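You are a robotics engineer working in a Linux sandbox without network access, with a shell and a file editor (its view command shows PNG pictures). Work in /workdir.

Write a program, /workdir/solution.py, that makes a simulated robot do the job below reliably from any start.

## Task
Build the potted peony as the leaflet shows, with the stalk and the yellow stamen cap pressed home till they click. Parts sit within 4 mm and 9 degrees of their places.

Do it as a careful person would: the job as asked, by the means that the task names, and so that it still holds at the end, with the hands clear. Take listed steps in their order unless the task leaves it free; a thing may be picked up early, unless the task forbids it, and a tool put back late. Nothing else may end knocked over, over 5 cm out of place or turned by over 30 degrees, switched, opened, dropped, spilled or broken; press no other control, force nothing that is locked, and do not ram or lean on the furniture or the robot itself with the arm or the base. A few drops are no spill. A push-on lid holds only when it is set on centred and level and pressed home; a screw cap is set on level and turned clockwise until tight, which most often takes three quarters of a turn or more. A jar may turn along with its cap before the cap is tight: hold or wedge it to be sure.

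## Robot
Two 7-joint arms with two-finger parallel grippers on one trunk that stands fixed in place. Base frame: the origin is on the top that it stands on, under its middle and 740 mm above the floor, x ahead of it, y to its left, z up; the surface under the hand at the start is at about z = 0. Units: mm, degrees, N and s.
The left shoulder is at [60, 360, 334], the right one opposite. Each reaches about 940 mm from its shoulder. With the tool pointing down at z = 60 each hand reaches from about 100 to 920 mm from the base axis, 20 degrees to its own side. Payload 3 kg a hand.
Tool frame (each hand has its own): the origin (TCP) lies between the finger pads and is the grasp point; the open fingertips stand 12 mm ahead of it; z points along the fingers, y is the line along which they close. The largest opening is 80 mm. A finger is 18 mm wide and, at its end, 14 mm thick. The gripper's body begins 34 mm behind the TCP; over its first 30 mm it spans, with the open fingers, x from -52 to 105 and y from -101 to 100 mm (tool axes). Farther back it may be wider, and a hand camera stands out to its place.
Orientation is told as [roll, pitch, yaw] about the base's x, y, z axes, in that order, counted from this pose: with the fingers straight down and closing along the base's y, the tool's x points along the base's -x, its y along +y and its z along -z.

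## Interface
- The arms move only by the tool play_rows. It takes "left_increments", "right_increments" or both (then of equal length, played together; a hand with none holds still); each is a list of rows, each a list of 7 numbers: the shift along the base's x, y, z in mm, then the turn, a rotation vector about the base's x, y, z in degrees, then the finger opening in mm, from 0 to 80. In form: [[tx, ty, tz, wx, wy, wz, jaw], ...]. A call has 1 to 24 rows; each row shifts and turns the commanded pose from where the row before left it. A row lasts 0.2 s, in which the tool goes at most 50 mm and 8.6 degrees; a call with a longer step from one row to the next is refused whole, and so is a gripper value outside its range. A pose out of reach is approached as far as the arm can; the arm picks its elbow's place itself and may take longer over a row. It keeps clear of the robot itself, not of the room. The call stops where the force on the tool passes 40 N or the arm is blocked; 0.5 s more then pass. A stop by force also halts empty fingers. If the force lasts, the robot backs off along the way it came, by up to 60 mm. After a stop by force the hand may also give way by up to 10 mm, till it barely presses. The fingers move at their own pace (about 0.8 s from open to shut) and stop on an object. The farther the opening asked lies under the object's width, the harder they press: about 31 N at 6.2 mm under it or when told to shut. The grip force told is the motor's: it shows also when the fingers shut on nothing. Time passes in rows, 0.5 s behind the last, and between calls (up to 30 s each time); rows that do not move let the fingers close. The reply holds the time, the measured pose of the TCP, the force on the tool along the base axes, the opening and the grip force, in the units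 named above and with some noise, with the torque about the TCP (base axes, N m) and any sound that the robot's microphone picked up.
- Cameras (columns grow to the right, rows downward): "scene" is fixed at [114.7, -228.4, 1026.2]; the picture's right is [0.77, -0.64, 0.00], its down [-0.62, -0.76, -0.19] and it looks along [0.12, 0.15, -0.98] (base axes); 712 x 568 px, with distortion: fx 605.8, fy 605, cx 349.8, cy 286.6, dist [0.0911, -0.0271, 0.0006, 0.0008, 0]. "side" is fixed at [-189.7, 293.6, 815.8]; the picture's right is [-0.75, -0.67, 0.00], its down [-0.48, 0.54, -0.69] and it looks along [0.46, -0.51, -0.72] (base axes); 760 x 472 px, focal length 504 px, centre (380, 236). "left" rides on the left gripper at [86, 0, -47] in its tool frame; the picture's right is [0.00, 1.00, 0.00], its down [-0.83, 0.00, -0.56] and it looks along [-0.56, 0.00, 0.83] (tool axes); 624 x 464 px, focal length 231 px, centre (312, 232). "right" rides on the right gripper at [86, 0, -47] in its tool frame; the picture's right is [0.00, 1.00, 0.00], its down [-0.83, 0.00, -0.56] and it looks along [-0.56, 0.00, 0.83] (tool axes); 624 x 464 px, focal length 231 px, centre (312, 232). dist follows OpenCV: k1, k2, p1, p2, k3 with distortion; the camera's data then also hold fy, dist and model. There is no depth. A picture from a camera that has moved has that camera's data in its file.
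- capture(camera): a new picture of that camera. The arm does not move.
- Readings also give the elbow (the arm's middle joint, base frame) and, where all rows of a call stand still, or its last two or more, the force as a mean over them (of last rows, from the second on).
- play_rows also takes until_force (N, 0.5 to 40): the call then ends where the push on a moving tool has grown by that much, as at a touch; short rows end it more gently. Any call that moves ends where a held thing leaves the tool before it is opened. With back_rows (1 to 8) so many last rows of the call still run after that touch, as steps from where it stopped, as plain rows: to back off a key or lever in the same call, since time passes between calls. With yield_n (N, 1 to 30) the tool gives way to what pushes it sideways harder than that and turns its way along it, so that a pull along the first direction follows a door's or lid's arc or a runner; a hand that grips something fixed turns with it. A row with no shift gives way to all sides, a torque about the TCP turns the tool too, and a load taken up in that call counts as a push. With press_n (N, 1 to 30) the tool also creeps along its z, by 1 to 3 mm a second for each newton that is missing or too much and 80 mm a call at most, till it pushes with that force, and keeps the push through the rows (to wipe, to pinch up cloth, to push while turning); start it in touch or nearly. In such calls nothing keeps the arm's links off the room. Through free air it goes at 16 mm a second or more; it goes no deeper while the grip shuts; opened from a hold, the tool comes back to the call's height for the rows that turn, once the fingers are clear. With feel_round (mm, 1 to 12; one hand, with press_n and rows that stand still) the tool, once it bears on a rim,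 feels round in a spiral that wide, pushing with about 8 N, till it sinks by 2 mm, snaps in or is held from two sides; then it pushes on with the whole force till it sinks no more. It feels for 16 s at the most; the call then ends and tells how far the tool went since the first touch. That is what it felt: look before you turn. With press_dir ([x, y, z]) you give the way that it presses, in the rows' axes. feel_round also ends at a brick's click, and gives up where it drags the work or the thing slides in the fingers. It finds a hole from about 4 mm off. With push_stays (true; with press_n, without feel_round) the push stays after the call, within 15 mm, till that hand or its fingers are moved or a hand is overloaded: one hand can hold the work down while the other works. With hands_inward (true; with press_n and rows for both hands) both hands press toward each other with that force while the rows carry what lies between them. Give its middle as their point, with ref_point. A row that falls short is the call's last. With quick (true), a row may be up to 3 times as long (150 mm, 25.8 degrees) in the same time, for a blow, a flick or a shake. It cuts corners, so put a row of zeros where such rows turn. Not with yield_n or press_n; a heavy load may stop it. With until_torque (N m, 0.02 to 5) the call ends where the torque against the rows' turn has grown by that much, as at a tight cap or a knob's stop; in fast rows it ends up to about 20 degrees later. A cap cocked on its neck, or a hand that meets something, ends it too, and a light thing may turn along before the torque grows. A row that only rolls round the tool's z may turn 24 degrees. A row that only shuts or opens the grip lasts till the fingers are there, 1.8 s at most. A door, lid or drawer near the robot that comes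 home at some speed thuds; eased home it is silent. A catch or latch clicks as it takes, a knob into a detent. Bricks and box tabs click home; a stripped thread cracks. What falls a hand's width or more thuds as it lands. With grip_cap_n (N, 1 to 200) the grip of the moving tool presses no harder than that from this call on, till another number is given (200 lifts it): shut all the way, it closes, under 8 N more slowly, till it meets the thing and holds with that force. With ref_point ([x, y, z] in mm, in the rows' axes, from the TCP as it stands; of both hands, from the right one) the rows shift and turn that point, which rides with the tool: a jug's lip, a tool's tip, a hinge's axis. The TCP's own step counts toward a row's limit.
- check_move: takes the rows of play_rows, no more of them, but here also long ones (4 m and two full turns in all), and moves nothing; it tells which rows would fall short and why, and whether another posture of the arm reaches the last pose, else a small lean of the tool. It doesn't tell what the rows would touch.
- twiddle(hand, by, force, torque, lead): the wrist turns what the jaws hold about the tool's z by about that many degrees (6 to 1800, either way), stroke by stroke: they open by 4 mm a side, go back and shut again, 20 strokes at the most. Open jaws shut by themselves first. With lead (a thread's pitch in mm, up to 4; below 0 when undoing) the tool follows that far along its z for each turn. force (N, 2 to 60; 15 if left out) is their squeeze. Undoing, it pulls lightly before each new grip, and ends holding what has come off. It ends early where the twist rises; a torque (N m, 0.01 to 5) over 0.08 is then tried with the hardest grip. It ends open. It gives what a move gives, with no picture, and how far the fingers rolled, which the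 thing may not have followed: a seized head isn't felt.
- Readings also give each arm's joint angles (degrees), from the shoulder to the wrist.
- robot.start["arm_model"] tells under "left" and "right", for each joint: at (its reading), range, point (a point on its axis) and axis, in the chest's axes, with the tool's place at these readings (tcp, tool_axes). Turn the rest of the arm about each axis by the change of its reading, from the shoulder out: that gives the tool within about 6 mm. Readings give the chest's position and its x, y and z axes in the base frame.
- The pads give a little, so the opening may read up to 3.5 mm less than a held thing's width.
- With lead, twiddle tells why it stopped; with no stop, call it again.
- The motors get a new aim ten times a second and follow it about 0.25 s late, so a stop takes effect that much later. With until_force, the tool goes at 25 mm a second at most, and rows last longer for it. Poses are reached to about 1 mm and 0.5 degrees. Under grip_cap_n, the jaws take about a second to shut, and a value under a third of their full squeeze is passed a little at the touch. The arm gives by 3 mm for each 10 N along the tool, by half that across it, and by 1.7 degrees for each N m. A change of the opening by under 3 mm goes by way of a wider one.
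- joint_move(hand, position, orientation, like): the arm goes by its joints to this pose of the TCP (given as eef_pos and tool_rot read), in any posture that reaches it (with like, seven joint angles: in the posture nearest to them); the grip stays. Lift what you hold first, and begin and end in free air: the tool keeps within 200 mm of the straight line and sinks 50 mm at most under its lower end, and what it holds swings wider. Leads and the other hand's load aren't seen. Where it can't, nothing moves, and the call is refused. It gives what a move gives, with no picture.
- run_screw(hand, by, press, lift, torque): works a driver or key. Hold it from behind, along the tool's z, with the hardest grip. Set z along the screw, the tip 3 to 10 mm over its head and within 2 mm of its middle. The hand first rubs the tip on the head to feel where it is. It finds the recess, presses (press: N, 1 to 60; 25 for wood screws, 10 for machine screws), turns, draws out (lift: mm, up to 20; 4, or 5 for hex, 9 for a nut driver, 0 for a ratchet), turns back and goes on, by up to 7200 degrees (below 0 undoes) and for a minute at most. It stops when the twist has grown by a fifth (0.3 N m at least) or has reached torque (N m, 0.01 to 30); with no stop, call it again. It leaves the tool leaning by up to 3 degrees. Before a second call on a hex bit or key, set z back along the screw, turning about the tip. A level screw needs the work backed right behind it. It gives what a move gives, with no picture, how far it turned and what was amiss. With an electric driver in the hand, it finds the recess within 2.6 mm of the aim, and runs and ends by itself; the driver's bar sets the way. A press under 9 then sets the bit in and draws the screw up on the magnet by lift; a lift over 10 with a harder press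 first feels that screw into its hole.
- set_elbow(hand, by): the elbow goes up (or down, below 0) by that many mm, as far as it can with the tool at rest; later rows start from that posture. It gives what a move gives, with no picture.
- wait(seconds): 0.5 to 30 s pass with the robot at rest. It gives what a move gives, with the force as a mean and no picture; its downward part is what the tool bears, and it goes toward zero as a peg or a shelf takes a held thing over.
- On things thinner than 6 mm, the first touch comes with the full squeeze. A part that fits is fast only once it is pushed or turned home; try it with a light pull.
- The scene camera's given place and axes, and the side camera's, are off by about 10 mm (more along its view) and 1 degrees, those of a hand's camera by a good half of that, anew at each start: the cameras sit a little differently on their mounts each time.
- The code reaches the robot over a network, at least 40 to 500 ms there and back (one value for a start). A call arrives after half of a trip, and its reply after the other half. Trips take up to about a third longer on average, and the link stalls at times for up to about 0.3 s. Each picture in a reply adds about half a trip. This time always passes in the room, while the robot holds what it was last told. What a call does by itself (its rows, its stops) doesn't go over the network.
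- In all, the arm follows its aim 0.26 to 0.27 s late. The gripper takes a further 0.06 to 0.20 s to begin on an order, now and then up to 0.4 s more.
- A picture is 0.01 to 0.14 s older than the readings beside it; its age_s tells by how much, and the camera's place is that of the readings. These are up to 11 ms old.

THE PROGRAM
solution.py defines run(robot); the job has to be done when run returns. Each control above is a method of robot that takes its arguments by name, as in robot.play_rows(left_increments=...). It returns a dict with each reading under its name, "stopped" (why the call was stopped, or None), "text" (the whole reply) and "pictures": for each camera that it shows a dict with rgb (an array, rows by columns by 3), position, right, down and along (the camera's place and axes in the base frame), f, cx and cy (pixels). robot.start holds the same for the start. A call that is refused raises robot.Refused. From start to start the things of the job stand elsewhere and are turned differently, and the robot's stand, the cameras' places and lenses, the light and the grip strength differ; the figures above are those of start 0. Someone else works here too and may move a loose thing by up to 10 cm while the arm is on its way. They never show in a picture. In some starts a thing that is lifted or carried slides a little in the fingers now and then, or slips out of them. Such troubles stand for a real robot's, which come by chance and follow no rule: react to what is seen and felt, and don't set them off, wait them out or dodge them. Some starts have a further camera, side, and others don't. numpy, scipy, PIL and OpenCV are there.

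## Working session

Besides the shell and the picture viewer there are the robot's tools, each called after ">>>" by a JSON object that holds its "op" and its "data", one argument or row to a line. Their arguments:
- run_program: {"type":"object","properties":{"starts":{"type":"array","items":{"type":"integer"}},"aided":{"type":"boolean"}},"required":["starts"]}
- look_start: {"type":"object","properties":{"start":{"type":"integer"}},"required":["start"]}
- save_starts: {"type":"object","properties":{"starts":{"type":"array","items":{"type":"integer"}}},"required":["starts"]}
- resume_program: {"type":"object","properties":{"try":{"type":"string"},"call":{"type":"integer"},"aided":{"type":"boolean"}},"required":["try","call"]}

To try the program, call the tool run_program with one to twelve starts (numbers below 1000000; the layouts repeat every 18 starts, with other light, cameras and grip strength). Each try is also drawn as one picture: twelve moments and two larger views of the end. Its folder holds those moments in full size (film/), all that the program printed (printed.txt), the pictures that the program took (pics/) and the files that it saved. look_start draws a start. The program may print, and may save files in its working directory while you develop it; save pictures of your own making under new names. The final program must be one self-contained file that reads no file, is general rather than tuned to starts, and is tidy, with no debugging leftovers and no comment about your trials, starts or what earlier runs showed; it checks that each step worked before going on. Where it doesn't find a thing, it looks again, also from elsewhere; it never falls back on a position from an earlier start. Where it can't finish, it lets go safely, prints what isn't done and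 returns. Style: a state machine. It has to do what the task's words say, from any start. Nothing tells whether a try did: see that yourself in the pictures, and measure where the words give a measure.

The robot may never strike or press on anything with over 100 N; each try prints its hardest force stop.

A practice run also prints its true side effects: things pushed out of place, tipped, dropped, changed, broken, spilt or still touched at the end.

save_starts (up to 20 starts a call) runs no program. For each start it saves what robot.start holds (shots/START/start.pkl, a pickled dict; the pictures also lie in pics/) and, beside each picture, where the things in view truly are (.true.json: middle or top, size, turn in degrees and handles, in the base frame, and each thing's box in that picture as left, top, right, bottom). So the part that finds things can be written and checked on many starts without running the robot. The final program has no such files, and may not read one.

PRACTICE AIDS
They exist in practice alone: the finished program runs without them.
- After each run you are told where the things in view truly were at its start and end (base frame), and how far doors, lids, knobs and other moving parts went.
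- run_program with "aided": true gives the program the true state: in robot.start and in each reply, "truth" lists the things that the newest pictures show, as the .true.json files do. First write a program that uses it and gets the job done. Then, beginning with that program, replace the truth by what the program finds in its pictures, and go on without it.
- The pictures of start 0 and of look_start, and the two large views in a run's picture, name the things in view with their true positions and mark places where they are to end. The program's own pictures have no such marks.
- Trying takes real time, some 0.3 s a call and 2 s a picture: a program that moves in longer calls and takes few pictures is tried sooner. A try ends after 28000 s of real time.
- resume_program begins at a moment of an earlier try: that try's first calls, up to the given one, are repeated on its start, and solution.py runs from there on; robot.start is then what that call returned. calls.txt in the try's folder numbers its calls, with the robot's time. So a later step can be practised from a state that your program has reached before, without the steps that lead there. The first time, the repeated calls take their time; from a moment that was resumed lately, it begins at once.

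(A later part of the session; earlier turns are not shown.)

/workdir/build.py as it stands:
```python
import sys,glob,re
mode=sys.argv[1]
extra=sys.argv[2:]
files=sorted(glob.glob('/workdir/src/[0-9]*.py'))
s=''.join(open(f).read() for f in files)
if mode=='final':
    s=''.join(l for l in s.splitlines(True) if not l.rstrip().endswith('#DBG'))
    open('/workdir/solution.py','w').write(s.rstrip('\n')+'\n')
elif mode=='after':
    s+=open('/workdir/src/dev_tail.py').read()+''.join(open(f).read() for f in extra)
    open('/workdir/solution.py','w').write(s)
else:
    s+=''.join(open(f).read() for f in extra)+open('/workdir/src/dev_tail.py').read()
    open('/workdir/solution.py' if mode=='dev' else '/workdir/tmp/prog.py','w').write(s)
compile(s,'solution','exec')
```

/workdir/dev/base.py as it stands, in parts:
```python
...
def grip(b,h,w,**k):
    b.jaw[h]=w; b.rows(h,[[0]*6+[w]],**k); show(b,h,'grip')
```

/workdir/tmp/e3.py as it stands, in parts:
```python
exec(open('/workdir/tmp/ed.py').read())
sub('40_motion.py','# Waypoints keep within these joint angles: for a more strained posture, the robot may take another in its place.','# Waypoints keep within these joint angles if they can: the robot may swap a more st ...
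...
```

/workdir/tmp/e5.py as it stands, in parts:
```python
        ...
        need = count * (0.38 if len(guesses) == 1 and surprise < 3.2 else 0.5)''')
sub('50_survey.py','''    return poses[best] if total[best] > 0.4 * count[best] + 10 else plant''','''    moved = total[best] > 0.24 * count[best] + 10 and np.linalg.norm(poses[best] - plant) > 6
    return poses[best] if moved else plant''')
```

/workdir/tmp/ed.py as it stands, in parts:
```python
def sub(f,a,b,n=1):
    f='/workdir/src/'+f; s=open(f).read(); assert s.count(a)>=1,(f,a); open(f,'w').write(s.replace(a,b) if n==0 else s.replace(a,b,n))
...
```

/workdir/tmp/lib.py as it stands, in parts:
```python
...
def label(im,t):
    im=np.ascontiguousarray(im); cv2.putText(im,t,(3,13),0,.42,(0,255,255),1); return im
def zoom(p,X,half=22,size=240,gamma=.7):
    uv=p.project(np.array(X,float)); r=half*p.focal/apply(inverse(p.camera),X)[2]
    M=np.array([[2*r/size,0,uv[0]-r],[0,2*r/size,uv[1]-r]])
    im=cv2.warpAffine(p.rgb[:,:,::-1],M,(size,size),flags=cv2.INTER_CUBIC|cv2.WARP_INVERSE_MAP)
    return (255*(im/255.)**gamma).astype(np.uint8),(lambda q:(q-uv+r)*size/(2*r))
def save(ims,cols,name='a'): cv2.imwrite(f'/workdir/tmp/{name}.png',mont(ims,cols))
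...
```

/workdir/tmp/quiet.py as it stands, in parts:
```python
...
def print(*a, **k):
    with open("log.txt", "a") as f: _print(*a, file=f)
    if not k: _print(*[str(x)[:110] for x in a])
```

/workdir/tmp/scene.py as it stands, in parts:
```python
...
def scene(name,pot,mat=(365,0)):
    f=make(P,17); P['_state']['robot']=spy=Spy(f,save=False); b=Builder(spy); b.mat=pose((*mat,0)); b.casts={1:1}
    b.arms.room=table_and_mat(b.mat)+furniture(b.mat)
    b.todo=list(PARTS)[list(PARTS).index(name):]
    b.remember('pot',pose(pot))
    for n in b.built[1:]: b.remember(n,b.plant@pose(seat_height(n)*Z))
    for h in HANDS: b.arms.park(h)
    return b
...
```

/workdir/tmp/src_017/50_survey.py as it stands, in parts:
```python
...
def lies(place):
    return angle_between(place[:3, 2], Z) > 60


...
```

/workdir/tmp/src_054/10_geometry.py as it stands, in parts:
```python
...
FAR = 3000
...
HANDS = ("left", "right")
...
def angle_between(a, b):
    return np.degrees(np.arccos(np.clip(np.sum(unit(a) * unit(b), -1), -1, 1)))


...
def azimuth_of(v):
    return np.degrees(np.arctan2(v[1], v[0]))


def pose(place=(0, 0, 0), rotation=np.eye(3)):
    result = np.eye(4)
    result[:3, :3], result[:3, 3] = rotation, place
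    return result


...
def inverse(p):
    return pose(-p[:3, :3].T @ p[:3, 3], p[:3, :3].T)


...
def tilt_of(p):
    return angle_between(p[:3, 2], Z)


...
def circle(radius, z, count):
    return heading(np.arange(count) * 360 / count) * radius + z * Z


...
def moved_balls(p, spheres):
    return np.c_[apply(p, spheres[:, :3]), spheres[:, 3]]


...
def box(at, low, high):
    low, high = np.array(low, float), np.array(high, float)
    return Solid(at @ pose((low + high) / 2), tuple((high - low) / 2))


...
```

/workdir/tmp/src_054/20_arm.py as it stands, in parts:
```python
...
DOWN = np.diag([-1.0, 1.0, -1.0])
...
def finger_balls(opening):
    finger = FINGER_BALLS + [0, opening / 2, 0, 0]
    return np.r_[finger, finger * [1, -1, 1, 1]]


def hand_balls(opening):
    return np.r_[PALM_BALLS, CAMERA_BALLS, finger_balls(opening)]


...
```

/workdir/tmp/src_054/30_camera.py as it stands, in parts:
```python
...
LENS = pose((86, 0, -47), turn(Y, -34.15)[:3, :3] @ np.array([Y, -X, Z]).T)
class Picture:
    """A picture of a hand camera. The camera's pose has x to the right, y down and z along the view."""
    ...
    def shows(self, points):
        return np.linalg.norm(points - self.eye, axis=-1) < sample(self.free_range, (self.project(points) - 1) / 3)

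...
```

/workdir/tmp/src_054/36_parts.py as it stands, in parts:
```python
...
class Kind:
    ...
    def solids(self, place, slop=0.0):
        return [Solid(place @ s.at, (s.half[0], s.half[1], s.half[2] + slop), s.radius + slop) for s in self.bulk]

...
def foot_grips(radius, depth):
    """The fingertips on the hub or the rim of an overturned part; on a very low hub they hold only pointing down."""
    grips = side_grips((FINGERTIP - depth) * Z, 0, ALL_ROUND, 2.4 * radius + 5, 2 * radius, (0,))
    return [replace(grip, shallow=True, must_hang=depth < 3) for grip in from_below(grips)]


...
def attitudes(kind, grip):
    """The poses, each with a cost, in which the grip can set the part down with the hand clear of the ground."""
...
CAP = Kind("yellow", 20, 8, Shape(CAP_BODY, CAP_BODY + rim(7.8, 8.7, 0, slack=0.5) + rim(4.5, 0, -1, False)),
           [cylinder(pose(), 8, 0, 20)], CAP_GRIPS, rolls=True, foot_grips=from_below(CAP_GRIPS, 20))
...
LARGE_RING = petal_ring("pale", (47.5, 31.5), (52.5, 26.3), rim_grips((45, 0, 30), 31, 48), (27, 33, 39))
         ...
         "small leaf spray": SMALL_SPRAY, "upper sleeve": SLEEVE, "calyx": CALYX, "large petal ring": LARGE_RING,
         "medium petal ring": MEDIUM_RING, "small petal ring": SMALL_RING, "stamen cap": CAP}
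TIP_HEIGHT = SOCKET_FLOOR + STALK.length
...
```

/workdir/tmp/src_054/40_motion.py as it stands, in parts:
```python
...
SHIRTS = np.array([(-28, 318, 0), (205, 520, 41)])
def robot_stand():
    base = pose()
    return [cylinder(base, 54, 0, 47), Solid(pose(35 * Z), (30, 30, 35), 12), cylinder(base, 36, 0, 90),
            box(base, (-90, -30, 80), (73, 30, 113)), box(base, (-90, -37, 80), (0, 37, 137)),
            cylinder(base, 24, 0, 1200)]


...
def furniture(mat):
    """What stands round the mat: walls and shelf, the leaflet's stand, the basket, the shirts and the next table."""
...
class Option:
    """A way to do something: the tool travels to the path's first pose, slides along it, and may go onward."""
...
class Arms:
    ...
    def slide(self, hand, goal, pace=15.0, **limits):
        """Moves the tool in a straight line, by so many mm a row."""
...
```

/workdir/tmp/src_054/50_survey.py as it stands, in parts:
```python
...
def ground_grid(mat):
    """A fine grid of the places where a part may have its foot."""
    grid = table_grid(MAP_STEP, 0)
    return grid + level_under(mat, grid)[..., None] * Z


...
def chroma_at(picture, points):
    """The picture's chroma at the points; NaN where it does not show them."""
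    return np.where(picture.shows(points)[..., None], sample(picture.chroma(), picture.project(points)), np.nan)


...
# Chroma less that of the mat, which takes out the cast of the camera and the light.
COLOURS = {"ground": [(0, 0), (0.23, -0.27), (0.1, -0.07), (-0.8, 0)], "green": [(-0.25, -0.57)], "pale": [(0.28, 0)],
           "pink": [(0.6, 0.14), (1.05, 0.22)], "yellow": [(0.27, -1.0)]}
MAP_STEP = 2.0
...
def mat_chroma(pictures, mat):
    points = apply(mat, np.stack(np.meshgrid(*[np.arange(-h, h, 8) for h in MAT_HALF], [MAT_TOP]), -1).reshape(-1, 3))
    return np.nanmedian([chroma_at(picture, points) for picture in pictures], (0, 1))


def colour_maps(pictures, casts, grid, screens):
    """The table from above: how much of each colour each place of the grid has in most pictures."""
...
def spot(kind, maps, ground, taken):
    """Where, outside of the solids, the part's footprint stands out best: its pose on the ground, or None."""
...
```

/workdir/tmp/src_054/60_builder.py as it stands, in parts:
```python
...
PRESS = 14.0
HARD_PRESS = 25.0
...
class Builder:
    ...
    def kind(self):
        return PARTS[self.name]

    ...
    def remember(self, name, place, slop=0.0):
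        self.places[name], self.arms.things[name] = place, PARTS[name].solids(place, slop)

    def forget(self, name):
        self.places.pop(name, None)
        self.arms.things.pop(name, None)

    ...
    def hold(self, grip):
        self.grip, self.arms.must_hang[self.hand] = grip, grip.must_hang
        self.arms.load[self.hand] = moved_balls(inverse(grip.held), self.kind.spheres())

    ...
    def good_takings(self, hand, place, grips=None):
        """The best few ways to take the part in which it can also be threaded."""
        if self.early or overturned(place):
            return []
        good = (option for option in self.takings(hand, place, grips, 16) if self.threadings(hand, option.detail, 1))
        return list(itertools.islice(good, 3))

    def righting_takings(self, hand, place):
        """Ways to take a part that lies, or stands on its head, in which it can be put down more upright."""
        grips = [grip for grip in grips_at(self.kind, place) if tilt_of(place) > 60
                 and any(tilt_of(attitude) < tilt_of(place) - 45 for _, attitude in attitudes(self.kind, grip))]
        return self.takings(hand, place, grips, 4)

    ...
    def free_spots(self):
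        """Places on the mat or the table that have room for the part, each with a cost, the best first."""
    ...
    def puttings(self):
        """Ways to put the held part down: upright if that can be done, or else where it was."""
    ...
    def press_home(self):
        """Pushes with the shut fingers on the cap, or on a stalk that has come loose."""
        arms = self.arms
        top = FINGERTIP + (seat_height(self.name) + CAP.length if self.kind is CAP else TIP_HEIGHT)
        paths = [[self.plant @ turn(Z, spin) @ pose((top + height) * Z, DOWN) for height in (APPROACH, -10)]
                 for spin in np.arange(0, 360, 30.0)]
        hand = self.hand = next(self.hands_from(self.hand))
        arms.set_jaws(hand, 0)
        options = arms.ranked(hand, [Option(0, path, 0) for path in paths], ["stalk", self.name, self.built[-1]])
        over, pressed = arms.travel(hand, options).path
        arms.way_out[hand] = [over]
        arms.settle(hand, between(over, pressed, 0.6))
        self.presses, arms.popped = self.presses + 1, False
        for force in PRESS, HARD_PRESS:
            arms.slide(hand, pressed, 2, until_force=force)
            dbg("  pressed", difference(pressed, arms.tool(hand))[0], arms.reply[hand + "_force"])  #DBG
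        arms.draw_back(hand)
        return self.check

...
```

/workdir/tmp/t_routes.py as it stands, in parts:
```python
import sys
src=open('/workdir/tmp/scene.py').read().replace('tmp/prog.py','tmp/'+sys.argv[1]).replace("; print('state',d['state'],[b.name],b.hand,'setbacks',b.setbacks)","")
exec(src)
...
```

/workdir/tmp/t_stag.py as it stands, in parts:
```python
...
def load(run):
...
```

```bash
cd /workdir && sed -n 216,418p src/60_builder.py; sed -n 556,611p src/60_builder.py
```

```text
    # ways to take and to put

    def taking(self, place, grip, tool, far):
        """The way to the tool pose for the grip, from the far pose; an upright stalk is drawn up out of its hole."""
        onward = [shifted(tool, LIFT * place[:3, 2])] if self.kind is STALK and not lies(place) else []
        return Option(grip.cost + angle_between(tool[:3, 2], -Z) / 4, [far, tool @ pose(-NEAR * Z), tool],
                      grip.opening, onward, grip)

    def takings(self, hand, place, grips=None, enough=10):
        """Ways for the hand to take the part from this place, with these grips or with any."""
        solids, body, options = Solids(self.arms.solids([self.name])), moved_balls(place, self.kind.spheres()), []
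        for grip in grips_at(self.kind, place) if grips is None else grips:
            tool = place @ grip.taken
            option = self.taking(place, grip, tool, tool @ pose(-APPROACH * Z))
            if option.onward or solids.clearances(body[:, :3] - APPROACH * tool[:3, 2], body[:, 3]) > 0:
                options.append(option)
        return self.arms.ranked(hand, options, [self.name], enough)

    def cramped_takings(self, hand, place):
        """Ways to take the part where there is little room: with the grips varied a bit, and a bend in the way in."""
        planner, solids, random = Planner(self.arms, hand), Solids(self.arms.solids([self.name])), self.arms.random
        grips, middle, tried = grips_at(self.kind, place), pose(self.kind.middle(place)), []
        twists = (0, -20, 20, -40, 40) if lies(place) and self.kind is not STALK else (0,)
        count = 4000 // len(grips) // len(twists) + 8
        for grip, twist in itertools.product(grips, twists):
            opening = (2 * grip.opening + grip.width + abs(twist)) / 3
            grip = replace(grip, cost=grip.cost + abs(twist), opening=opening)
            spins, tweaks = turn(Z, twist + random.uniform(-8, 8, count)), turn(Y, random.uniform(-4, 4, count))
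            tweaks[:, 2, 3] = random.uniform(-3.5, 0, count)
            tools, hand_at = middle @ spins @ inverse(middle) @ place @ grip.taken @ tweaks, hand_balls(grip.opening)
            rooms = np.minimum(*[planner.hand_gaps(tools @ pose(-back * Z), np.r_[hand_at, WRIST_BALLS], solids)
                                 for back in (0, NEAR)])
            merits = np.minimum(rooms, 6) + tweaks[:, 2, 3] / 2
            tried += [(merits[k], replace(grip, held=grip.held @ tweaks[k]), tools[k])
                      for k in np.argsort(-merits)[:3] if rooms[k] > SNUG]
        options = []
        for _, grip, tool in sorted(tried, key=lambda t: t[1].cost - 5 * t[0])[:80]:
            load = moved_balls(inverse(grip.held), self.kind.spheres())
            fars = random.permutation(planner.bends(tool @ pose(-NEAR * Z), grip.opening, load, solids))
            options += [self.taking(place, grip, tool, far) for far in fars[:5]]
        return self.arms.ranked(hand, options, [self.name])

    def good_takings(self, hand, place, grips=None):
        """The best few ways to take the part in which it can also be threaded."""
        if self.early or overturned(place):
            return []
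        good = (option for option in self.takings(hand, place, grips, 16) if self.threadings(hand, option.detail, 1))
        return list(itertools.islice(good, 3))

    def righting_takings(self, hand, place):
        """Ways to take a part that lies, or stands on its head, in which it can be put down more upright."""
        grips = [grip for grip in grips_at(self.kind, place) if tilt_of(place) > 60
                 and any(tilt_of(attitude) < tilt_of(place) - 45 for _, attitude in attitudes(self.kind, grip))]
        return self.takings(hand, place, grips, 4)

    def stays_in_reach(self, places):
        """Whether the part could be taken from each of these places when the plant has grown up to it."""
        if np.linalg.norm(self.kind.middle(places[0]) - self.plant[:3, 3]) > 200 + self.kind.radius:
            return True
        for hand in HANDS:
            self.arms.park(hand)
        things = self.arms.things
        self.arms.things = things | {name: [cylinder(self.plant, PARTS[name].radius + 4, seat_height(name),
                                                     seat_height(name) + max(PARTS[name].length, 30))]
                                     for name in self.todo[:self.todo.index(self.name)]}
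        in_reach = all(any(len(self.takings(hand, place, enough=2)) == 2 for hand in HANDS) for place in places)
        self.arms.things = things
        return in_reach

    def spins(self):
        """How the part may be turned on the plant: the small spray's leaves go between those of the large one."""
        if self.kind is not SMALL_SPRAY:
            return np.arange(0, 360, 15.0)
        return azimuth_of((inverse(self.plant) @ self.places["large leaf spray"])[:3, 0]) + np.array([60, 180, 300])

    def turn_wanted(self, place):
        """How far the part, in this pose, is from the nearest of the ways that it may be turned on the plant."""
        spin = azimuth_of((inverse(self.plant) @ place)[:3, 0])
        return (self.spins()[0] - spin + 60) % 120 - 60 if self.kind is SMALL_SPRAY else 0.0

    def held_shape(self):
        return STALK_FOOT if self.kind is STALK else self.kind.shape

    def threadings(self, hand, grip, enough=10):
        """Ways to thread the part that leave it in sight from the other hand's side."""
        azimuths = np.arange(0, 360, 15)
        core, holder = self.held_shape().core.points, moved_balls(grip.held, hand_balls(grip.width))
        eyes = core.mean(0) + 125 * heading(azimuths, self.kind.sight[1])
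        roomy = (cdist(eyes, holder[:, :3]) - holder[:, 3]).min(1) > 45
        sight = np.array([share_in_sight(eye, core, holder) for eye in eyes]) * roomy
        options = []
        for spin in self.spins():
            frame = self.plant @ turn(Z, spin)
            facing = np.maximum(0, heading(azimuths + azimuth_of(frame[:3, 0])) @ (-SIDE[hand] * Y)) ** 2
            for k, depth in enumerate(threading_depths(self.name)):
                options.append(threading(8 * k - 40 * facing @ sight / facing.sum(), self.name, frame, grip, depth))
        return self.arms.ranked(hand, options, enough=enough)

    def free_spots(self):
        """Places on the mat or the table that have room for the part, each with a cost, the best first."""
        radius = self.kind.radius
        grid = np.stack(np.meshgrid(np.arange(-245, 130, 25), np.arange(-400, 401, 25), [0]), -1).reshape(-1, 3)
        spots = on_the_ground(self.mat, apply(self.mat, grid))
        room = self.elbow_room(spots)
        shade = np.maximum(0, 180 + radius - np.linalg.norm(spots - self.plant[:3, 3], axis=1))
        costs = np.linalg.norm(spots - [360, 140 * SIDE[self.hand], 0], axis=1) / 12 + (shade - room) / 2
        from_shoulders = cdist(spots[:, :2], [arm.shoulder[:2] for arm in self.arms.kinematics.values()]).min(1)
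        off_the_edge = np.abs(beyond_mat(self.mat, spots)) > radius + 20
        fit = (room > 15) & off_the_edge & (from_shoulders > 250) & (spots[:, 0] > 170)
        return [(costs[k] + 50, spots[k]) for k in np.argsort(costs) if fit[k]]

    def puttings(self):
        """Ways to put the held part down: upright if that can be done, or else where it was."""
        options = [self.putting_back]
        for (cost, spot), spin, (extra, attitude) in itertools.product(
                self.free_spots()[:30], np.arange(0, 360, 30.0), attitudes(self.kind, self.grip)):
            place = pose(spot) @ turn(Z, spin) @ attitude
            tool = place @ self.grip.held
            options.append(Option(cost + extra, [shifted(tool, LIFT * Z), shifted(tool, 10 * Z), tool],
                                  self.grip.opening, [tool @ pose(-APPROACH * Z)], place))
        return self.arms.ranked(self.hand, list(filter(None, options)), enough=24)

    def moves_with(self, name):
        return self.built if name in self.built else [name]

    def elbow_room(self, spots):
        """How far these spots on the ground lie from the arms' bases and from all that stands round the part."""
        points, reach = spots[:, None] + 20 * Z, self.kind.radius + 60.0
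        return 60 + np.minimum(self.arms.standing_round([self.name]).clearances(points, reach),
                               sphere_clearances(self.arms.bases, points, reach))

    def free_tracks(self, name):
        """Shifts of this thing over free and level ground, each with a cost, that give the part in work more room."""
        kind, part = PARTS[name], self.kind.middle(self.places[self.name])
        foot = on_the_ground(self.mat, kind.middle(self.places[name]))
        lengths = np.arange(0, 46 if kind is POT else 91, 5)
        others = self.arms.standing_round(self.moves_with(name))
        for direction in heading(np.arange(0, 360, 15)):
            track = foot + np.outer(lengths, direction)
            room = others.clearances(track[:, None] + 20 * Z, kind.radius + 5.0)
            from_edge = np.abs(beyond_mat(self.mat, track))
            free = np.cumprod((room >= min(room[0] - 0.5, 12))
                              & (from_edge >= min(from_edge[0], kind.radius, 30) - 0.5))
            apart = self.elbow_room(track) if name == self.name else np.linalg.norm(track - part, axis=1)
            gains = np.minimum(free * (apart - apart[0]), 50)
            if gains.max() > 12:
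                yield lengths[gains.argmax()] / 4 - gains.max(), track[gains.argmax()] - foot

    def pushings(self, name):
        """Ways to push this thing along one of its free tracks with the shut fingertips."""
        kind, fingers, hand, options = PARTS[name], finger_balls(0.0), hand_balls(0.0), []
        middle = on_the_ground(self.mat, kind.middle(self.places[name])) + min(kind.height / 2 - 4, 22) * Z
        thing, everything = Solids(self.arms.things[name]), Solids(self.arms.solids())
        for cost, way in self.free_tracks(name):
            tools = SLANTS[SLANTS[:, :3, 2] @ unit(way) > 0]
            tools[:, :3, 3] += middle - (kind.radius + 40) * unit(way)
            gaps = thing.clearances(riding(tools, fingers), fingers[:, 3])
            tools[:, :3, 3] += np.outer(gaps - PUSH_GAP, unit(way))
            for start in tools[everything.clearances(riding(tools, hand), hand[:, 3]) > PUSH_GAP - 1]:
                path = [start @ pose(-APPROACH * Z), start, shifted(start, way + PUSH_GAP * unit(way))]
                options.append(Option(cost + angle_between(start[:3, 2], unit(way) - 1.5 * Z) / 3,
                                      path, 0.0, detail=way))
        return options

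    def push(self, name, options):
        """Pushes this thing in the best of these ways that either hand has room for; tells whether there was one."""
        arms, moving = self.arms, self.moves_with(name)
        for self.hand in self.hands_from(self.hand):
            planner = Planner(arms, self.hand)
            ranked = [option for option in arms.ranked(self.hand, options, moving, 24)
                      if planner.glide(option.posture, option.path[:2], option.opening, planner.solids) is not None]
            if ranked:
                arms.set_jaws(self.hand, max(option.opening for option in ranked))
                option = arms.travel(self.hand, ranked)
                arms.set_jaws(self.hand, option.opening)
                far, near, end = option.path
                arms.way_out[self.hand] = [far]
                arms.settle(self.hand, near)
                arms.way_out[self.hand] = [near, far]
                arms.slide(self.hand, end, 4, until_force=PRESS)
                dbg("  pushed", name, option.detail, difference(end, arms.tool(self.hand))[0], arms.reply[self.hand + "_force"])  #DBG
                way = option.detail + difference(end, arms.tool(self.hand))[0] * [1, 1, 0]
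                for other in moving:
                    self.remember(other, shifted(self.places[other], way), 0 if other in self.built else 10)
                arms.draw_back(self.hand)
                self.setbacks += 1
                return True
        return False

    def put_down(self, options):
        arms, hand = self.arms, self.hand
        option = arms.travel(hand, options)
        far, near, down = option.path
        arms.way_out[hand] = [far]
        self.check_hold()
        arms.slide(hand, near)
        arms.slide(hand, down, 2, until_force=TOUCH)
        self.let_go()
        self.remember(self.name, option.detail, 7)
        arms.way_out[hand] = list(option.onward)
        arms.draw_back(hand)

        for name in sorted(gaps, key=lambda n: (n != self.name, gaps[n])):
            if gaps[name] < 70 and self.setbacks < TRIES and self.push(name, self.pushings(name)):
                return self.find
        raise Setback("neither hand can get at it")

    def deliver(self):
        """Decides where the held part goes."""
        if self.grip.by_the_foot and self.kind.underside:
            return self.hand_over
        stuck = self.setbacks % 5 == 4 and self.kind is not STALK
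        return self.move_aside if self.early or self.grip.by_the_foot or stuck else self.carry

    def hand_over(self):
        """Holds an overturned part out to the other hand, which takes it from its top side."""
        arms, giver, taker, shape = self.arms, self.hand, OTHER[self.hand], self.kind.shape
        arms.park(taker)
        *arms.way_out[giver], held_out = arms.travel(giver, arms.ranked(giver, meetings(giver, self.grip))).path
        arms.slide(giver, held_out)
        self.check_hold()
        place = arms.tool(giver) @ inverse(self.grip.held)
        pictures = self.look_closely(taker, place @ pose(shape.core.points[0] * Z), (self.kind.sight[-1], 52, 63), [])
        place = shape.fit(pictures, turned_about(place, 0, leanings(24, 12)), (8, 8, 8))
        dbg_dump("meet", pictures=pictures, name=self.name, guess=arms.tool(giver) @ inverse(self.grip.held), found=place)  #DBG
        if place is None:
            raise Setback("it is not to be made out in the hand")
        self.remember(self.name, place)
        arms.load[giver] = np.zeros((0, 4))
        try:
            grips = [replace(grip, taken=grip.held) for grip in self.kind.grips]
            option = self.grasp(taker, self.good_takings(taker, place, grips) or self.takings(taker, place, grips),
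                                place)
        finally:
            self.forget(self.name)
            self.hold(self.grip)
        self.let_go()
        self.hand, self.putting_back = taker, None
        self.hold(option.detail)
        arms.draw_back(giver)
        arms.draw_back(taker)
        self.check_hold()
        return self.deliver

    def move_aside(self):
        """Puts the part down so that it can be taken with a better grip."""
        self.arms.park(OTHER[self.hand])
        options = self.puttings()
        load, self.arms.load[self.hand] = self.arms.load[self.hand], np.zeros((0, 4))
        better = (o for o in options if not lies(o.detail) or self.righting_takings(self.hand, o.detail)
                  or self.good_takings(self.hand, o.detail))
        better = list(itertools.islice(better, 4))
        self.arms.load[self.hand] = load
        self.put_down(better or options)
        self.setbacks += 1
        return self.next_part if self.early else self.find if self.setbacks < TRIES else self.finish

    def carry(self):
```

```bash
cd /workdir && grep -n "def load" -A22 tmp/t_stag.py | cut -c1-200; cat > tmp/t_103.py <<'E'
exec(open('/workdir/tmp/lib.py').read())
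import json,os
def loadp(run,sel):
    P=[]
    for f in sorted(glob.glob(run+'/pics/*.png'),key=lambda f:int(os.path.basename(f).split('_')[0])):
        n,h=os.path.basename(f)[:-4].split('_')
        if int(n)==0 or not sel(int(n)): continue
        d=json.load(open(f[:-4]+'.json')); d['rgb']=cv2.imread(f)[:,:,::-1].copy()
        R=np.array([d['right'],d['down'],d['along']]).T; u,_,v=np.linalg.svd(R)
        tool=pose(d['position'],u@v)@inverse(LENS)
        p=Picture(h,d,pose(),tool,moved_balls(tool,finger_balls(80))); p.number=int(n); P.append(p)
    return P
if __name__=='__main__':
    P=loadp('/workdir/runs/055_start103',lambda n:n<70)
    mat=pose((365,-100,0)); casts={h:mat_chroma([p for p in P if p.hand==h],mat) for h in HANDS}; print(casts)
    ground=ground_grid(mat); m=colour_maps(P,casts,ground+24*Z,np.zeros((0,4)))
    spot(LARGE_RING,m,ground,furniture(mat)+robot_stand()+[box(mat, SHIRTS[0], SHIRTS[1] + FAR * Z)])
    ims=[]
    for p in P:
        pts=circle(35,0,40)+[151,-31,20]
        if p.shows(pts).mean()>.8:
            print(p.number,p.hand,np.nanmedian(chroma_at(p,pts),0)-casts[p.hand],np.nanmedian(chroma_at(p,circle(64,0,40)+[151,-31,0]),0)-casts[p.hand]); ims.append(label(zoom(p,[151,-31,20],110,200,1)[0],str(p.number)))
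    ims=ims[:6]+[cv2.resize((255*np.dstack([m['pale'],m['green'],m['pink']])[25:325,200:500]).astype(np.uint8),(200,200))]
    Q=loadp('/workdir/runs/055_start105',lambda n:n>1330)
    for p in Q[:21]: ims.append(label(zoom(p,[354,-179,18],35,200)[0],'%d %s'%(p.number,p.hand[0])))
    save(ims,7)
E
OMP_NUM_THREADS=1 python3 tmp/t_103.py
```

```text
4:def load(run):
5-    out=[]
6-    for f in sorted(glob.glob(run+'/pics/*_[lr]*.png')):
7-        n=int(f.split('/')[-1][:3])
8-        if not n: continue
9-        j=json.load(open(f[:-3]+'json')); j['rgb']=np.ascontiguousarray(cv2.imread(f)[:,:,::-1])
10-        R=Rotation.from_matrix(np.array([j['right'],j['down'],j['along']]).T).as_matrix()
11-        tool=pose(j['position'],R)@inverse(LENS)
12-        p=Picture('left' if 'left' in f else 'right',j,pose(),tool,moved_balls(tool,finger_balls(80.))); p.n=n; out.append(p)
13-    err=calibrate(out[:18])
14-    for p in out: p.camera=p.tool@LENS@err[p.hand]
15-    return out
16-if __name__=='__main__':
17-  for s,pot in [a for a in ((56,(345,0,8)),(60,(448,93,8)),(70,(377,-3,8))) if str(a[0]) in sys.argv]:
18-    P=load('/workdir/runs/040_start%d'%s)[26:]
19-    for a,b in zip(P,P[1:]):
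20-        if a.hand!=b.hand or b.n-a.n>10: continue
21-        r=[]
22-        for name in 'large leaf spray','small leaf spray':
23-            seat=pose(pot)@pose(seat_height(name)*Z)
24-            ok=all(p.shows(seat[None,:3,3]).all() and np.linalg.norm(p.eye-seat[:3,3])<300 for p in (a,b))
25-            f=PARTS[name].shape.fit([a,b],[seat],(4,4,8)) if ok else None
26-            r.append(None if f is None else round(azimuth_of(f[:3,0])%120))
{'left': array([-0.06,  0.01], dtype=float32), 'right': array([-0.06,  0.  ], dtype=float32)}
[ c]   spot pale 52.50 0.45 None
3 left [ 0.17 -0.01] [ 0.17 -0.17]
7 right [ 0.11 -0.  ] [ 0.16 -0.19]
11 left [ 0.16 -0.01] [ 0.18 -0.2 ]
15 left [ 0.15 -0.01] [ 0.18 -0.2 ]
22 left [ 0.17 -0.01] [ 0.17 -0.14]
38 left [ 0.17 -0.01] [ 0.2  -0.25]
43 right [ 0.06 -0.  ] [ 0.15 -0.24]
47 right [ 0.13 -0.01] [ 0.19 -0.22]
54 right [ 0.07 -0.  ] [ 0.15 -0.24]
```

View /workdir/tmp/a.png

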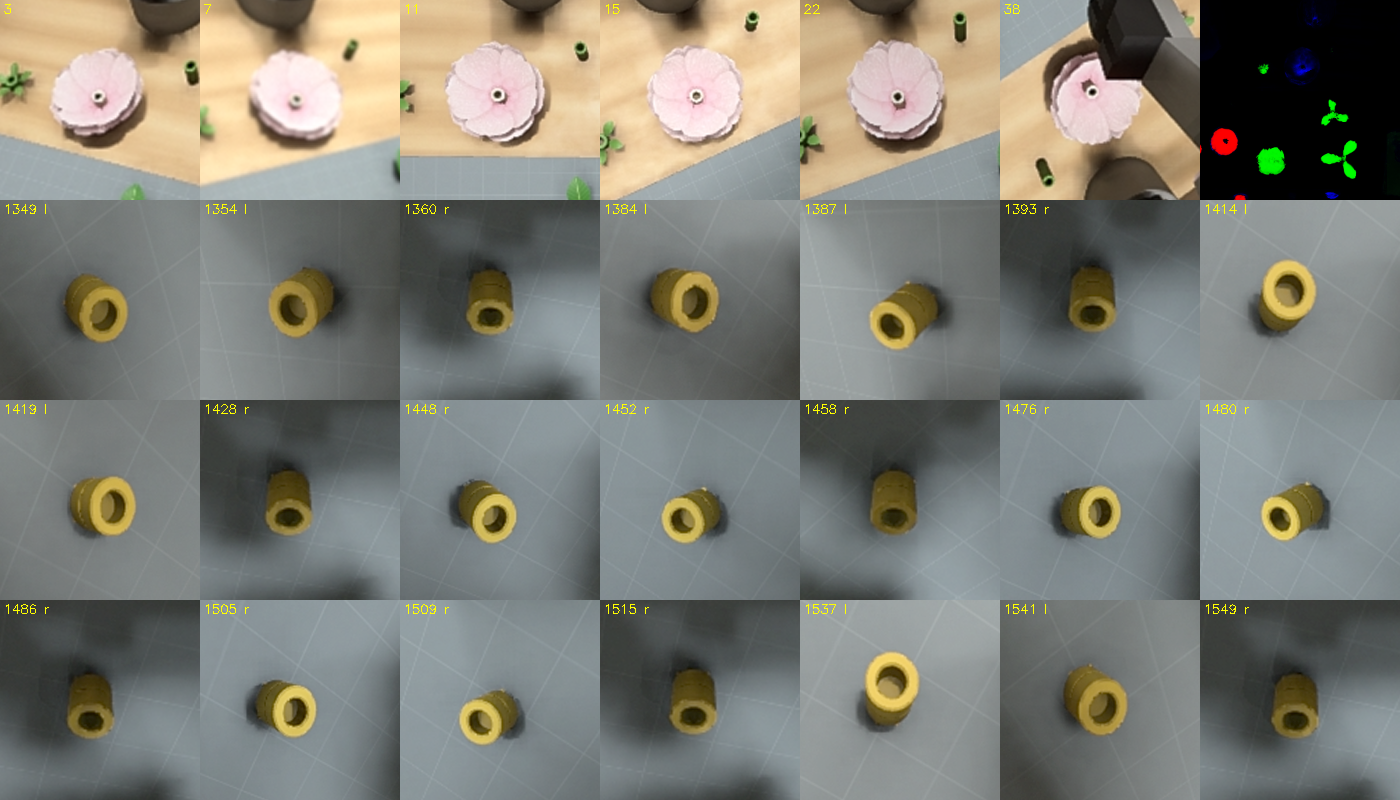

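```bash
cd /workdir && grep -n "def attitudes" -A14 src/*0_*.py src/3*.py | cut -d- -f3- | cut -c1-140; grep -n "def grips_at" -A22 src/[0-9]*.py | cut -d- -f3- | cut -c1-140; cat > tmp/t_105.py <<'E'
exec(open('/workdir/tmp/scene.py').read())
b=scene('stamen cap',(297,-69,8)); b.early=[]
place=pose((354,-179,28),DOWN); b.remember('stamen cap',place)
for h in HANDS:
    os_=b.righting_takings(h,place); print(h,[(round(o.cost),round(angle_between(o.path[-1][:3,2],-Z))) for o in os_])
    for o in os_[:2]:
        b.hand=h; b.forget(b.name); b.hold(o.detail); b.putting_back=Option(250,o.path,o.opening,o.path[-2::-1],place)
        print('  att',[(e,round(tilt_of(a)),round(angle_between((a@o.detail.held)[:3,2],-Z))) for e,a in attitudes(b.kind,o.detail)],'spots',len(b.free_spots()),[s[:2] for c,s in b.free_spots()[:3]])
        ps=b.puttings(); b.arms.load[h]=np.zeros((0,4))
        print('  ',[(round(p.cost),round(tilt_of(p.detail)),round(azimuth_of(p.detail[:3,2])),len(b.righting_takings(h,p.detail)),len(b.good_takings(h,p.detail))) for p in ps[:8]],len(ps))
        b.grip=None; b.remember('stamen cap',place)
E
cat > tmp/t_pale.py <<'E'
__name__='x'
exec(open('/workdir/tmp/t_103.py').read())
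import re
for s,m in ((103,(365,-100)),(105,(365,0)),(108,(315,-50)),(111,(365,100)),(112,(315,50)),(113,(365,0))):
    P=loadp('/workdir/runs/055_start%d'%s,lambda n:n<80)[:18]
    mat=pose((*m,0)); casts={h:mat_chroma([p for p in P if p.hand==h],mat) for h in HANDS}; ground=ground_grid(mat)
    for pale in [(0.28,0)],[(0.28,0),(0.15,0)]:
        COLOURS['pale']=pale; mp=colour_maps(P,casts,ground+24*Z,np.zeros((0,4))); tk=furniture(mat)+robot_stand()+[box(mat, SHIRTS[0], SHIRTS[1] + FAR * Z)]
        p=spot(LARGE_RING,mp,ground,tk)
    if p is not None: spot(LARGE_RING,mp,ground,tk+LARGE_RING.solids(p,8))
E
(OMP_NUM_THREADS=1 timeout 100 python3 tmp/t_105.py > tmp/o1 2>&1 & OMP_NUM_THREADS=1 timeout 70 python3 tmp/t_pale.py > tmp/o2 2>&1; wait); cat tmp/o1 tmp/o2
```

```text
src/36_parts.py:130:def attitudes(kind, grip):
    """The poses, each with a cost, in which the grip can set the part down with the hand clear of the ground."""
    standing = [(lean, grip.standing(lean)) for lean in (0, 8, 15)] * (kind is not STALK)
    lying = [(60 + 3 * drop, on_its_side(kind, (kind.radius + drop) * Z, 0) @ turn(Z, 180.0) @ grip.standing(0))
             for drop in (0, 10)] * kind.rolls
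    hand = moved_balls(grip.held, hand_balls(grip.opening))
    return [(cost, place) for cost, place in standing + lying
            if (apply(place, hand[:, :3])[:, 2] - hand[:, 3]).min() > 1]


def hub(radius, top, wall_from):
    return rim(radius, top - 0.4, 1) + rim(BORE, top - 0.3, 1, False) + wall(radius, wall_from, top)


def underside(radius, far_edges, folds=0):
src/36_parts.py:126:def grips_at(kind, place):
    return kind.foot_grips if overturned(place) else lying_grips(kind, place) if lies(place) else kind.grips


def attitudes(kind, grip):
    """The poses, each with a cost, in which the grip can set the part down with the hand clear of the ground."""
    standing = [(lean, grip.standing(lean)) for lean in (0, 8, 15)] * (kind is not STALK)
    lying = [(60 + 3 * drop, on_its_side(kind, (kind.radius + drop) * Z, 0) @ turn(Z, 180.0) @ grip.standing(0))
             for drop in (0, 10)] * kind.rolls
    hand = moved_balls(grip.held, hand_balls(grip.opening))
    return [(cost, place) for cost, place in standing + lying
            if (apply(place, hand[:, :3])[:, 2] - hand[:, 3]).min() > 1]


def hub(radius, top, wall_from):
    return rim(radius, top - 0.4, 1) + rim(BORE, top - 0.3, 1, False) + wall(radius, wall_from, top)


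def underside(radius, far_edges, folds=0):
    core = rim(radius, 0.4, -1) + rim(BORE, 0.3, -1, False)
    return Shape(core, core + far_edges, folds)


left []
right []
[ c]   spot pale 52.50 0.45 None
[ c]   spot pale 52.50 0.79 [148. -36.]
[ c]   spot pale 52.50 0.45 None
[ c]   spot pale 52.50 0.88 [ 438. -144.]
[ c]   spot pale 52.50 0.92 [ 438. -144.]
[ c]   spot pale 52.50 0.45 None
[ c]   spot pale 52.50 0.83 [ 298. -322.]
[ c]   spot pale 52.50 0.89 [ 296. -322.]
[ c]   spot pale 52.50 0.45 None
[ c]   spot pale 52.50 0.81 [438. -40.]
[ c]   spot pale 52.50 0.92 [438. -40.]
[ c]   spot pale 52.50 0.45 None
[ c]   spot pale 52.50 0.84 [ 344. -158.]
[ c]   spot pale 52.50 0.91 [ 344. -158.]
[ c]   spot pale 52.50 0.45 None
[ c]   spot pale 52.50 0.58 [ 434. -136.]
[ c]   spot pale 52.50 0.89 [ 434. -138.]
[ c]   spot pale 52.50 0.45 None
```

```bash
cd /workdir && cat > tmp/e4.py <<'E'
exec(open('/workdir/tmp/ed.py').read())
sub('50_survey.py','''"green": [(-0.25, -0.57)], "pale": [(0.28, 0)],
           "pink"''','''"green": [(-0.25, -0.57)],
           "pale": [(0.28, 0), (0.15, 0)], "pink"''')
sub('36_parts.py','''    hand = moved_balls(grip.held, hand_balls(grip.opening))
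    return [(cost, place) for cost, place in standing + lying
''','''    on_its_head = [(140, pose(kind.height * Z, DOWN))] * bool(grip.by_the_foot)
    hand = moved_balls(grip.held, hand_balls(grip.opening))
    return [(cost, place) for cost, place in standing + lying + on_its_head
''')
sub('60_builder.py','if not lies(o.detail) or self.righting_takings','if tilt_of(o.detail) <= 60 or self.righting_takings')
sub('60_builder.py','''        for force in PRESS, HARD_PRESS:
            arms.slide(hand, pressed, 2, until_force=force)''','''        for force, pace in (PRESS, 2), (HARD_PRESS, 1):
            arms.slide(hand, pressed, pace, until_force=force)''')
E
python3 tmp/e4.py && python3 build.py lib && sed -i 's/os_=b.righting_takings(h,place);/os_=b.righting_takings(h,place) or b.takings(h,place);/; s/os_\[:2\]/os_[:1]/' tmp/t_105.py && cat >> tmp/t_105.py <<'E'
for xy in [(354,-200),(330,-220),(340,140),(365,200),(300,100),(400,100),(200,-150),(300,-330)]:
    place=pose((*xy,28 if abs(xy[1])<280 and xy[0]>220 else 20),DOWN); b.remember('stamen cap',place); print(xy,[len(b.righting_takings(h,place)) for h in HANDS])
print([(round(angle_between(g.held[:3,2],Z)),[round(tilt_of(a)) for _,a in attitudes(CAP,g)]) for g in CAP.foot_grips[::24]])
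E
OMP_NUM_THREADS=1 timeout 100 python3 tmp/t_105.py
```

```text
left [(51, 21), (52, 21), (52, 21), (54, 21), (56, 28), (56, 28), (56, 28), (56, 28), (56, 21), (67, 28)]
  att [(140, 180, 21)] spots 161 [array([345., 200.]), array([320., 200.]), array([395., 200.])]
   [(170, 180, 0, 1, 0), (174, 180, 0, 0, 0), (175, 180, 0, 2, 0), (178, 180, 0, 0, 0), (178, 180, 0, 1, 0), (178, 180, 0, 1, 0), (179, 180, 0, 2, 0), (180, 180, 0, 1, 0)] 24
right [(34, 0), (34, 0), (34, 0), (34, 0), (35, 0), (35, 12), (37, 12), (44, 12), (44, 12), (47, 12)]
  att [(140, 180, 0)] spots 161 [array([ 295., -250.]), array([ 320., -250.]), array([ 345., -250.])]
   [(184, 180, 0, 1, 0), (184, 180, 0, 0, 0), (185, 180, 0, 1, 0), (185, 180, 0, 0, 0), (185, 180, 0, 1, 0), (185, 180, 0, 1, 0), (185, 180, 0, 1, 0), (186, 180, 0, 0, 0)] 24
(354, -200) [2, 2]
(330, -220) [2, 3]
(340, 140) [0, 0]
(365, 200) [1, 1]
(300, 100) [3, 0]
(400, 100) [0, 0]
(200, -150) [0, 0]
(300, -330) [0, 0]
[(0, [180]), (21, [180]), (12, [180]), (12, [180]), (21, [180]), (35, [180]), (51, [90]), (28, [180]), (56, [90]), (44, [90]), (35, [180]), (51, [90]), (28, [180]), (56, [90]), (44, [90])]
```

```bash
cd /workdir && for f in runs/051_*/log.txt runs/053_*/log.txt; do grep -A6 "press_home" $f | grep -o "heard snap\|pressed" | cut -c1 | tr -d '\n'; echo -n ' '; done; echo; python3 build.py final && awk 'length>120' solution.py | wc -l; grep -c "dbg\|DBG" solution.py; md5sum solution.py; cp solution.py tmp/solution_056.py; rm -rf tmp/src_056; cp -r src tmp/src_056
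```

```text
hpppppp hpp pppppp hpp hpp hpp hpp hpp hpp hpp hpp hpp pppppp hpp hpp hpp 
0
0
0a2468aec5d0890ea5d26d6d561e136e  solution.py
```

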